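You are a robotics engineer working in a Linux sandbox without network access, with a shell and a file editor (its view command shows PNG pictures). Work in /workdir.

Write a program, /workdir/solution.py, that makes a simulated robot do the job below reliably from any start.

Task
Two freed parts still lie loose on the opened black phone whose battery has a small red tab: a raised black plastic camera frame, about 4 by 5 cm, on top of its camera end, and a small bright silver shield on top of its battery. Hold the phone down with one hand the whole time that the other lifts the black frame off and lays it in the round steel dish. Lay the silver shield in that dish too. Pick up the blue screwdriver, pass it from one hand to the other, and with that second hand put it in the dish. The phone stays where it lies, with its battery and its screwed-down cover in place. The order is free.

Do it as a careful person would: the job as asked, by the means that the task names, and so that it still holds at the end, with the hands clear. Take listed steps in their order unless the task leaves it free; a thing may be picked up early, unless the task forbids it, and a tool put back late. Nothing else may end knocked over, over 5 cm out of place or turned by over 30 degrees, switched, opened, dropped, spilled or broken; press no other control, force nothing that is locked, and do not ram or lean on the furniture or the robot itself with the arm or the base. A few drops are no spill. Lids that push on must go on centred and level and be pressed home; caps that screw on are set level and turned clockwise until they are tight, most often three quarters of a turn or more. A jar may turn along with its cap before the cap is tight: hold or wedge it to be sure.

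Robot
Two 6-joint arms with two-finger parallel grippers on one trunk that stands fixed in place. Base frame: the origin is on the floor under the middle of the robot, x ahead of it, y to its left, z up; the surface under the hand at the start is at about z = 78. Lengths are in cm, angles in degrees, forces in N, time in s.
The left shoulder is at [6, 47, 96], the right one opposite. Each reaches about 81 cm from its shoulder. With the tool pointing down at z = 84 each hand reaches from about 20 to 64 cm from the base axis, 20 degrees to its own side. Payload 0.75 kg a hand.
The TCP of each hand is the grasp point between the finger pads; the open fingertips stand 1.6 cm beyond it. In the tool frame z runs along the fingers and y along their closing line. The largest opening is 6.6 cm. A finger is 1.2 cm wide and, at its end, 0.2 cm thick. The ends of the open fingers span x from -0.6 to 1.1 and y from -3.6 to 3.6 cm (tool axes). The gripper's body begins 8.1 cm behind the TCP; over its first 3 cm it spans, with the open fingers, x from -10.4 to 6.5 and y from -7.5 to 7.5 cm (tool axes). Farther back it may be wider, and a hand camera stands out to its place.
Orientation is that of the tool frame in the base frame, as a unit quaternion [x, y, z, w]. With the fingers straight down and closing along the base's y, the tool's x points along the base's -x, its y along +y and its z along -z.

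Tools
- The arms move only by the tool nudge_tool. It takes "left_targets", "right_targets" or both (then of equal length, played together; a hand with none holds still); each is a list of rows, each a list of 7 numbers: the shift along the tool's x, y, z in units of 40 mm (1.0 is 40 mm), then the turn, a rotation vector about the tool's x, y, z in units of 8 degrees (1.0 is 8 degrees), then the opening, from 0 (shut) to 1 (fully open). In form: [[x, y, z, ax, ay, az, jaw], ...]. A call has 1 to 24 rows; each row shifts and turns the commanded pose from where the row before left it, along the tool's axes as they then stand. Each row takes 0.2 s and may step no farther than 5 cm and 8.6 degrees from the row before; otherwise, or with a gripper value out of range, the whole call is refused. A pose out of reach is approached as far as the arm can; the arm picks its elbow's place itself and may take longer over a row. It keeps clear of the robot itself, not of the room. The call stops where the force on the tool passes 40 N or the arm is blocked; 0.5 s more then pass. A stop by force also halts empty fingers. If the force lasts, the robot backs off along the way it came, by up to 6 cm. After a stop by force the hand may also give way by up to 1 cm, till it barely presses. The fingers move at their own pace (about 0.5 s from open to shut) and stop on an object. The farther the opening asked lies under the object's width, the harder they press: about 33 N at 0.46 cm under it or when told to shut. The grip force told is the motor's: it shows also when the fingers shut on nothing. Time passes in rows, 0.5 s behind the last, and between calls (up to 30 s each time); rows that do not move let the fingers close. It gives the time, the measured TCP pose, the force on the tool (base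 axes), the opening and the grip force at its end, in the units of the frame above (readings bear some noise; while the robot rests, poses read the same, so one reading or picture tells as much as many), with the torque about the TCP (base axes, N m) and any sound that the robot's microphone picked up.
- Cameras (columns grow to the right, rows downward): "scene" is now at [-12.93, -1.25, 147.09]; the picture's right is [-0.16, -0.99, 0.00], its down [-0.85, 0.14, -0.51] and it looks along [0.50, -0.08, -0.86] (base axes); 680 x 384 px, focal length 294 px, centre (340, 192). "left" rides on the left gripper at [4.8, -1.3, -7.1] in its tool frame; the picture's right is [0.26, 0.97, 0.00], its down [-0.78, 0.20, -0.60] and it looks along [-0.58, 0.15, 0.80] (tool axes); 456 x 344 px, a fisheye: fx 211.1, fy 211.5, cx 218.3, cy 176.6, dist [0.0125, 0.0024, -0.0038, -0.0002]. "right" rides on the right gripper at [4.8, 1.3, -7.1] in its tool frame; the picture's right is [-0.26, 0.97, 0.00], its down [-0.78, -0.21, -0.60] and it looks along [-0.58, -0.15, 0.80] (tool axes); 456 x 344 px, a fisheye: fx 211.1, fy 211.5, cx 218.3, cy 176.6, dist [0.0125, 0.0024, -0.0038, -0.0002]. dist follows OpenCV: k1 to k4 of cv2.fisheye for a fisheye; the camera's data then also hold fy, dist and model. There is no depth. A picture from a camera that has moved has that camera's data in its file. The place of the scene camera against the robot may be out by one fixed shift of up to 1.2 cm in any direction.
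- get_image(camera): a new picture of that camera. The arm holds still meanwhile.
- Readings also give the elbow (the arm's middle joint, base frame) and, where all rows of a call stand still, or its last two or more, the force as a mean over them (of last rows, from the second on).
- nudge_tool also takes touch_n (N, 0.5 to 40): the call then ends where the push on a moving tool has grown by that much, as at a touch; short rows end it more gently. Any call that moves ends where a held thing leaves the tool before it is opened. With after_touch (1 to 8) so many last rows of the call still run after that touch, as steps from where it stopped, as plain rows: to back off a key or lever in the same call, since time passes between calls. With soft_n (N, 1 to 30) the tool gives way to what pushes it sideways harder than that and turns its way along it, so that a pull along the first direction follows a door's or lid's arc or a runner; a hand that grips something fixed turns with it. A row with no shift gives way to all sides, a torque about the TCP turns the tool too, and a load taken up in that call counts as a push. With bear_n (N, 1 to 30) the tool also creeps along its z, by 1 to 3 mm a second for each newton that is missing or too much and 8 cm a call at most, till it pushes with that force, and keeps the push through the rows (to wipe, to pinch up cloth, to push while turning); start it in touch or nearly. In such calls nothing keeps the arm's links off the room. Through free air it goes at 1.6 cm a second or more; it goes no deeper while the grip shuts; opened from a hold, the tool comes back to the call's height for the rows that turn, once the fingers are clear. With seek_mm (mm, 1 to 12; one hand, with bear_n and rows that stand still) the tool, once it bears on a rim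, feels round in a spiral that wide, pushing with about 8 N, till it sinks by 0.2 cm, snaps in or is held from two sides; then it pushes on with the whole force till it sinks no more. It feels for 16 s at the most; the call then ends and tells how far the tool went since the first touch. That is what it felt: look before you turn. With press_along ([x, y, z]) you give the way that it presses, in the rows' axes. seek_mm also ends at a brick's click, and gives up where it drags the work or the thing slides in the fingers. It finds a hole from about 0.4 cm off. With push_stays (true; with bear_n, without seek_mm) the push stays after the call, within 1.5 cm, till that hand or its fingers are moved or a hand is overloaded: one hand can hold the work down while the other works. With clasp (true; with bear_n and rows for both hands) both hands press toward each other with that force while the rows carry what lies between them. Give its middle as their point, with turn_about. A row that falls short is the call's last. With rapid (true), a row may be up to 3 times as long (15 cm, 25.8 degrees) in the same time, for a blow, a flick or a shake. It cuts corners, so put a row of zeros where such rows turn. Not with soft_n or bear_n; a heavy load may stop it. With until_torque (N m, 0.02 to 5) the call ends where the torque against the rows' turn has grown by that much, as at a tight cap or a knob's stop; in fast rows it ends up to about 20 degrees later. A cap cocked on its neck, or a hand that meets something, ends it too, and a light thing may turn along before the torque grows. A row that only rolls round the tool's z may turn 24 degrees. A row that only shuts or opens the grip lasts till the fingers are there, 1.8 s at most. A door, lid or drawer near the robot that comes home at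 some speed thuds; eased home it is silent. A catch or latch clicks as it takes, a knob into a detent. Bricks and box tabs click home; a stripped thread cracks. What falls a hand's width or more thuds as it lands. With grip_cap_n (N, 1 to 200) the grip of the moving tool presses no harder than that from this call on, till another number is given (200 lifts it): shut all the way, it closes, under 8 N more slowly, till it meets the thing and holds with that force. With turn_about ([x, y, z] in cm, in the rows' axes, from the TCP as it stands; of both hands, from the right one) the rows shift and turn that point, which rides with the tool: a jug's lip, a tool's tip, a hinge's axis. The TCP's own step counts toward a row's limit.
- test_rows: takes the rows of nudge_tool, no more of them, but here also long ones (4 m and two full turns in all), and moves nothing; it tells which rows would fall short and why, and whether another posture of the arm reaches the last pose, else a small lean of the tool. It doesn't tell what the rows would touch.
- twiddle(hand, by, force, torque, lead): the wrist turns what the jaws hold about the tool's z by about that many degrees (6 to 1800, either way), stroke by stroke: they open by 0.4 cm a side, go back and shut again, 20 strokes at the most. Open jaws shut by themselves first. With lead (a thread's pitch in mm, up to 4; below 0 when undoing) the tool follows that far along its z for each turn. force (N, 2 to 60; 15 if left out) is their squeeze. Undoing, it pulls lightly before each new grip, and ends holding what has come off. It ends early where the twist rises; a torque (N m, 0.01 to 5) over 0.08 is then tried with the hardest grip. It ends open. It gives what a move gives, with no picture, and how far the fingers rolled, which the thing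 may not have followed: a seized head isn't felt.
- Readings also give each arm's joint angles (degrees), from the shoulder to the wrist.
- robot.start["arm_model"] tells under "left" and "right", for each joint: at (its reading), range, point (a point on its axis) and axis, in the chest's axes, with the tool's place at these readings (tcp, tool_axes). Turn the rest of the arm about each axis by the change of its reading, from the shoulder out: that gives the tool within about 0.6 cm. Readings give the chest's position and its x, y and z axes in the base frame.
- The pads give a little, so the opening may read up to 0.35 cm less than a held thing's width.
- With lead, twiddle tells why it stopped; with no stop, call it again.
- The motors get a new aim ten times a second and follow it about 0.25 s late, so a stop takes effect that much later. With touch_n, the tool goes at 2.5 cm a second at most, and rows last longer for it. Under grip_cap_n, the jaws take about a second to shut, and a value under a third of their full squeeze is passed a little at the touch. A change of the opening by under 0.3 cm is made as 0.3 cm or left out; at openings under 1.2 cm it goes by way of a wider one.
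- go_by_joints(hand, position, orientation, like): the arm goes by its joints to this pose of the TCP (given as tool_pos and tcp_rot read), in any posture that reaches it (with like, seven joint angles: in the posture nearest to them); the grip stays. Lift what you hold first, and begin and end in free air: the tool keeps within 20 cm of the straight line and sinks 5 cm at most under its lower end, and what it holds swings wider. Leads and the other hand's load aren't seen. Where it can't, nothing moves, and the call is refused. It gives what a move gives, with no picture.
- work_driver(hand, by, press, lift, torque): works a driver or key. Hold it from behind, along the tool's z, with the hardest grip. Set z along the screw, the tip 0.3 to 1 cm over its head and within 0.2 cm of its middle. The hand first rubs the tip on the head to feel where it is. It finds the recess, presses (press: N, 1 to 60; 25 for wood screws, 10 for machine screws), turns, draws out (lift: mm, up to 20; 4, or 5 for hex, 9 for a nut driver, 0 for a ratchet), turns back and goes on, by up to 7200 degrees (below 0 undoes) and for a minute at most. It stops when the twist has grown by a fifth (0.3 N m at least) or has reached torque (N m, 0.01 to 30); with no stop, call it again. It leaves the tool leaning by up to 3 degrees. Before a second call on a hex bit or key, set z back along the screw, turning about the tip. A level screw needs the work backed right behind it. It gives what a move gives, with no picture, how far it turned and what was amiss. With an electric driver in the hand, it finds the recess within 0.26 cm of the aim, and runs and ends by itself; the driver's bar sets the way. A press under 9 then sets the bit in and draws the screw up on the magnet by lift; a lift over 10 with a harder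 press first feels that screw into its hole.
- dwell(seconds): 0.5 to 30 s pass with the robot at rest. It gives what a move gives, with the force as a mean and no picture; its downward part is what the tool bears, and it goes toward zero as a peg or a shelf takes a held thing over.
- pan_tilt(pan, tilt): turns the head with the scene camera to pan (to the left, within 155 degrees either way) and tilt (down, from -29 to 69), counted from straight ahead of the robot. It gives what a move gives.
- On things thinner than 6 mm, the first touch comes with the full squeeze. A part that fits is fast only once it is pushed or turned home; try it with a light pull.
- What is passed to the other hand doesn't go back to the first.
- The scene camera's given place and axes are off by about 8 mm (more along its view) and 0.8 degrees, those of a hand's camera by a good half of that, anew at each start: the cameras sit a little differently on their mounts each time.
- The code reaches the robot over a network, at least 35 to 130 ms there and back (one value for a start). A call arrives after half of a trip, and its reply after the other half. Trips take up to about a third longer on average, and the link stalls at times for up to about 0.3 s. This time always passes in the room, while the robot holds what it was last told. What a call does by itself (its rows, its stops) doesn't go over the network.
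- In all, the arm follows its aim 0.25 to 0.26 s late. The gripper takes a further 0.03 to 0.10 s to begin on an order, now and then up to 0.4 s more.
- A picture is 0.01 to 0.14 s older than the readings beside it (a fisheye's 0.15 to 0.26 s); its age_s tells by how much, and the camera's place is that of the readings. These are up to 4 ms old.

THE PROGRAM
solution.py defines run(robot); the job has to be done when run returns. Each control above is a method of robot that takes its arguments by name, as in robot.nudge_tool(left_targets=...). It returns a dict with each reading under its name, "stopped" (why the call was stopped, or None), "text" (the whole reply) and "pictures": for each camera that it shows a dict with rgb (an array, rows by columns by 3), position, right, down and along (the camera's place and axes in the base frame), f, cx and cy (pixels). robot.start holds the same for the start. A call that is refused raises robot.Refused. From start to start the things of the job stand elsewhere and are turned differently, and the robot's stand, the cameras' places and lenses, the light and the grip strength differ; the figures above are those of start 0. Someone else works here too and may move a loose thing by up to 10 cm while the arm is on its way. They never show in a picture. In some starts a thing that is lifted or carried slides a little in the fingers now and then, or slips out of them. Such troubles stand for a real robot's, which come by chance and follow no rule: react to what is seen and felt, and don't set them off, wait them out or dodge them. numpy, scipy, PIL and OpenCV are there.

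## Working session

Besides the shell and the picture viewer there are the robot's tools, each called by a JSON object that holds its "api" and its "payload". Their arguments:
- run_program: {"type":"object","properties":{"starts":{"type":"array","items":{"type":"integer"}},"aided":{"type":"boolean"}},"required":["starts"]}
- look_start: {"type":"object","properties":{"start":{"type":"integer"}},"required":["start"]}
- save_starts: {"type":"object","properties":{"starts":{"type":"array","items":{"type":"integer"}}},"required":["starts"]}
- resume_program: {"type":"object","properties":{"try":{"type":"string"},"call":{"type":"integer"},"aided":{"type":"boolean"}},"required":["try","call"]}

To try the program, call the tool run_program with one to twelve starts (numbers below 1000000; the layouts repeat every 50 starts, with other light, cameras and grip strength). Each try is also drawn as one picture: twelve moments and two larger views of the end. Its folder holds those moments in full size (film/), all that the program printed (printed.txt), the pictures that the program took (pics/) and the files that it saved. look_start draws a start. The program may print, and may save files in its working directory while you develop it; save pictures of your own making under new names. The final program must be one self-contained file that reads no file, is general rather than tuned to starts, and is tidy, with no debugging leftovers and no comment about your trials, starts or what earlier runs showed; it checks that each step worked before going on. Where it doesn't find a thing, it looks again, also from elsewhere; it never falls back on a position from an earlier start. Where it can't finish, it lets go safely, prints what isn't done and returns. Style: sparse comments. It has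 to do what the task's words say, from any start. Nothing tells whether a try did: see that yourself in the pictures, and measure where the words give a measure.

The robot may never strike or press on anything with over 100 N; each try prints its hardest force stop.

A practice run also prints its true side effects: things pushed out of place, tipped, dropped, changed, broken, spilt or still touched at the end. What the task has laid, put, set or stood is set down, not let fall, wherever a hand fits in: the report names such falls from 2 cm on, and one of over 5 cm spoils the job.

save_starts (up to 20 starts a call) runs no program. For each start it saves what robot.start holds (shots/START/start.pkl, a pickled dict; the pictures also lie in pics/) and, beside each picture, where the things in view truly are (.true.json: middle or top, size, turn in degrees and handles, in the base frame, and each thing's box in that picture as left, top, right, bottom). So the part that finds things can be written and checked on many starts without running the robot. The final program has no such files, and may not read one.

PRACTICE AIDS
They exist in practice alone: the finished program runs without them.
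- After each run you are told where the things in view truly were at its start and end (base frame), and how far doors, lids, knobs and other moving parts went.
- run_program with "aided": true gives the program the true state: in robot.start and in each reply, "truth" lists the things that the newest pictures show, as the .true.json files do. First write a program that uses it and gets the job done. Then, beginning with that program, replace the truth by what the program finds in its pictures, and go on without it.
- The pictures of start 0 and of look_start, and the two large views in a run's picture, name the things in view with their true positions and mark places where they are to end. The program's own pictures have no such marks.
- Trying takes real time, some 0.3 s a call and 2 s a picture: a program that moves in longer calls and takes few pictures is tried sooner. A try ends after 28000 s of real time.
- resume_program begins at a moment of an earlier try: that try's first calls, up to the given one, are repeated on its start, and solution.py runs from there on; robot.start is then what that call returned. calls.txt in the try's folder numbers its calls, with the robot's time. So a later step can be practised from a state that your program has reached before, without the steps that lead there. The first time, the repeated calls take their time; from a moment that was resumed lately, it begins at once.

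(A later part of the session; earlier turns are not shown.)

```bash
cd /workdir; python3 -c "
from PIL import Image, ImageDraw
import glob
W=Image.new('RGB',(456*4,344*2))
for r,s in enumerate((1021,1039)):
    fs=sorted(f for f in glob.glob(f'runs/056_start{s}/pics/*.png') if 'scene' not in f)[-4:]
    for i,f in enumerate(fs):
        im=Image.open(f).convert('RGB'); ImageDraw.Draw(im).text((5,5),f'{s} '+f.split('/')[-1],fill=(255,255,0)); W.paste(im,(i*456,r*344))
W.save('/tmp/m56.png')
"; grep -n -i "stop\|force" runs/056_start1026/calls.txt | head; cat runs/056_start1026/calls.txt | sed -n 1,145p | awk '{printf "%s | ", $0} END {print ""}' | cut -c1-5000
```

```text
1 3.4 s nudge_tool | 2 6.2 s nudge_tool | 3 7.3 s pan_tilt | 4 7.3 s get_image | 5 9.2 s nudge_tool | 6 13.2 s nudge_tool | 7 14.3 s dwell | 8 14.3 s get_image | 9 18.3 s nudge_tool | 10 19.4 s dwell | 11 19.4 s get_image | 12 21.9 s nudge_tool | 13 26.7 s nudge_tool | 14 27.8 s dwell | 15 27.8 s get_image | 16 29.4 s nudge_tool | 17 30.4 s dwell | 18 30.5 s get_image | 19 35.1 s nudge_tool | 20 36.4 s nudge_tool | 21 38.2 s nudge_tool | 22 39.4 s nudge_tool | 23 41.0 s nudge_tool | 24 45.6 s nudge_tool | 25 46.6 s dwell | 26 46.7 s get_image | 27 48.3 s nudge_tool | 28 49.4 s dwell | 29 49.4 s get_image | 30 51.1 s nudge_tool | 31 52.1 s dwell | 32 52.2 s get_image | 33 53.6 s nudge_tool | 34 55.6 s nudge_tool | 35 56.7 s nudge_tool | 36 58.9 s nudge_tool | 37 60.3 s nudge_tool | 38 62.5 s nudge_tool | 39 66.1 s nudge_tool | 40 67.1 s dwell | 41 67.2 s get_image | 42 69.0 s nudge_tool | 43 70.1 s dwell | 44 70.2 s get_image | 45 71.6 s nudge_tool | 46 73.5 s nudge_tool | 47 75.3 s nudge_tool | 48 77.9 s nudge_tool | 49 79.0 s dwell | 50 79.0 s get_image | 51 81.1 s nudge_tool | 52 86.1 s nudge_tool |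 53 90.9 s nudge_tool | 54 92.3 s nudge_tool | 55 96.3 s nudge_tool | 56 97.3 s dwell | 57 97.4 s get_image | 58 107.4 s nudge_tool | 59 108.4 s dwell | 60 108.5 s get_image | 61 110.3 s nudge_tool | 62 111.3 s dwell | 63 111.4 s get_image | 64 113.0 s nudge_tool | 65 114.1 s dwell | 66 114.1 s get_image | 67 116.0 s nudge_tool | 68 117.8 s nudge_tool | 69 119.0 s nudge_tool | 70 121.0 s nudge_tool | 71 122.3 s nudge_tool | 72 124.5 s nudge_tool | 73 129.1 s nudge_tool | 74 130.2 s dwell | 75 130.2 s get_image | 76 131.9 s nudge_tool | 77 133.0 s dwell | 78 133.0 s get_image | 79 134.3 s nudge_tool | 80 136.0 s nudge_tool | 81 137.4 s nudge_tool | 82 140.0 s nudge_tool | 83 141.1 s dwell | 84 141.1 s get_image | 85 146.2 s nudge_tool | 86 147.3 s pan_tilt | 87 147.3 s get_image | 88 149.2 s nudge_tool | 89 152.6 s nudge_tool | 90 153.7 s dwell | 91 153.8 s get_image | 92 164.1 s nudge_tool | 93 165.1 s dwell | 94 165.2 s get_image | 95 166.9 s nudge_tool | 96 168.0 s dwell | 97 168.1 s get_image | 98 169.6 s nudge_tool | 99 170.7 s dwell | 100 170.8 s get_image | 101 172.1 s nudge_tool | 102 174.1 s nudge_tool | 103 175.2 s nudge_tool | 104 176.9 s nudge_tool | 105 179.1 s nudge_tool | 106 185.5 s nudge_tool | 107 187.1 s nudge_tool | 108 191.3 s nudge_tool | 109 192.3 s dwell | 110 192.4 s get_image | 111 194.5 s nudge_tool | 112 195.6 s dwell | 113 195.6 s get_image | 114 197.4 s nudge_tool | 115 198.5 s dwell | 116 198.6 s get_image | 117 200.3 s nudge_tool | 118 201.3 s dwell | 119 201.4 s get_image | 120 202.9 s nudge_tool | 121 205.4 s nudge_tool | 122 206.8 s nudge_tool | 123 208.4 s nudge_tool | 124 210.8 s nudge_tool | 125 214.8 s nudge_tool | 126 217.7 s nudge_tool | 127 218.8 s dwell | 128 218.8 s get_image | 129 219.9 s dwell | 130 220.0 s get_image | 131 222.7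 s nudge_tool | 132 223.8 s dwell | 133 223.8 s get_image | 134 225.2 s nudge_tool | 135 227.2 s nudge_tool | 136 228.8 s nudge_tool | 137 231.4 s nudge_tool | 138 232.4 s dwell | 139 232.5 s get_image | 140 237.3 s nudge_tool | 
```

View /tmp/m56.png

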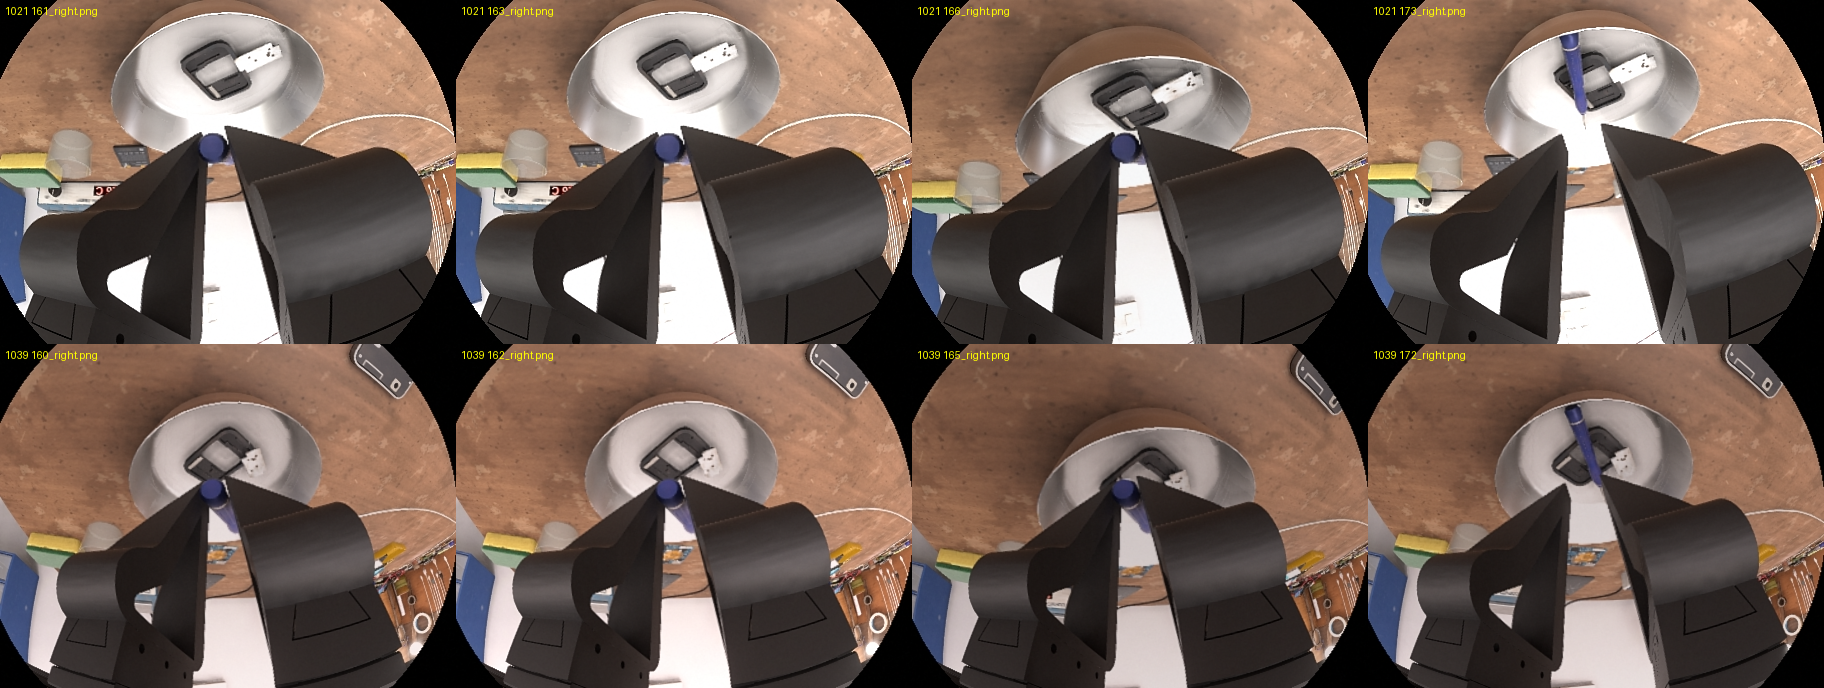

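View /workdir/runs/056_start1026/film.png

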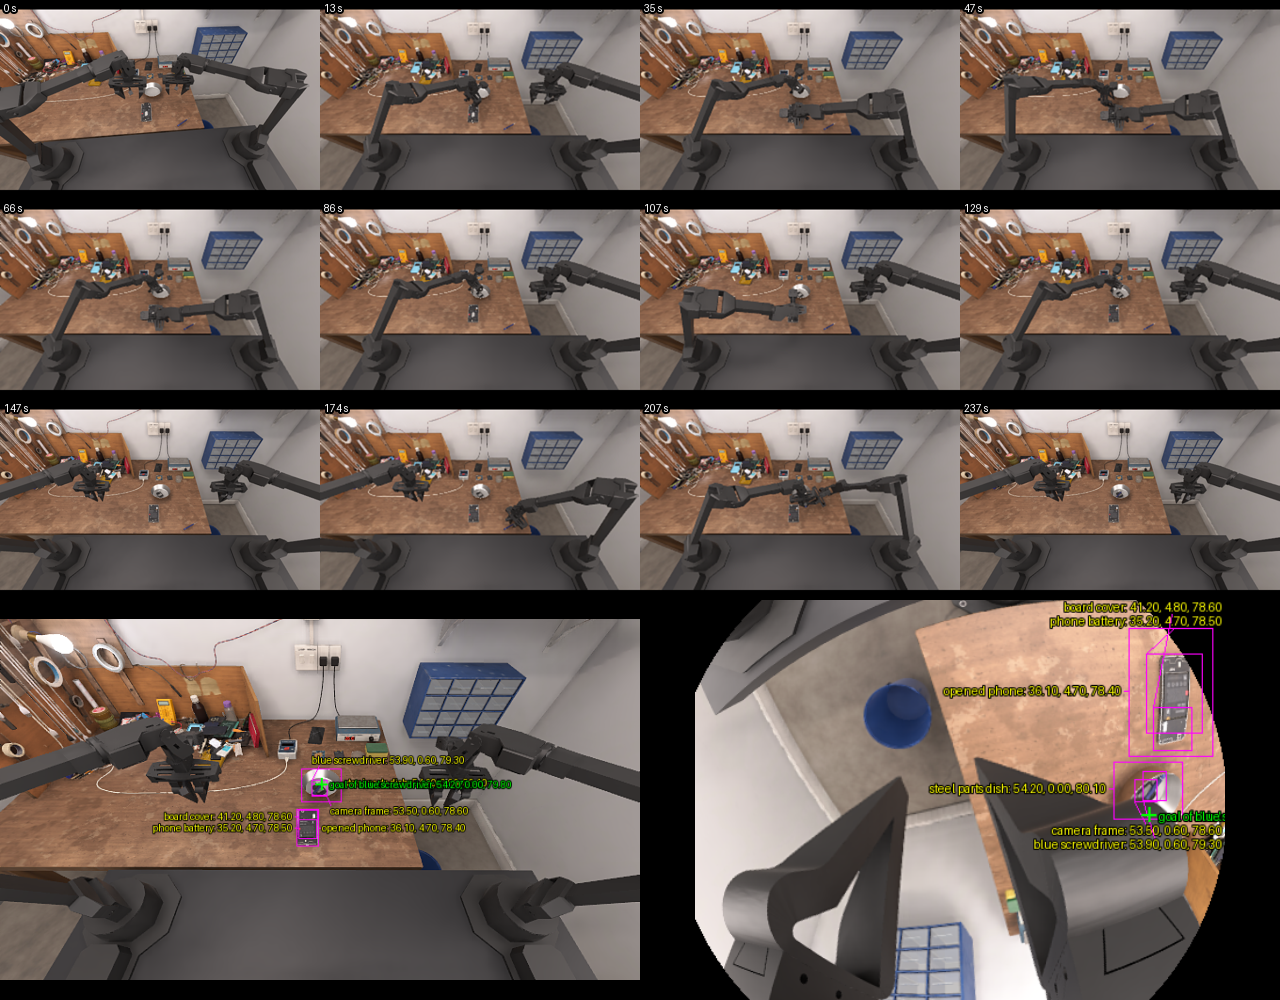

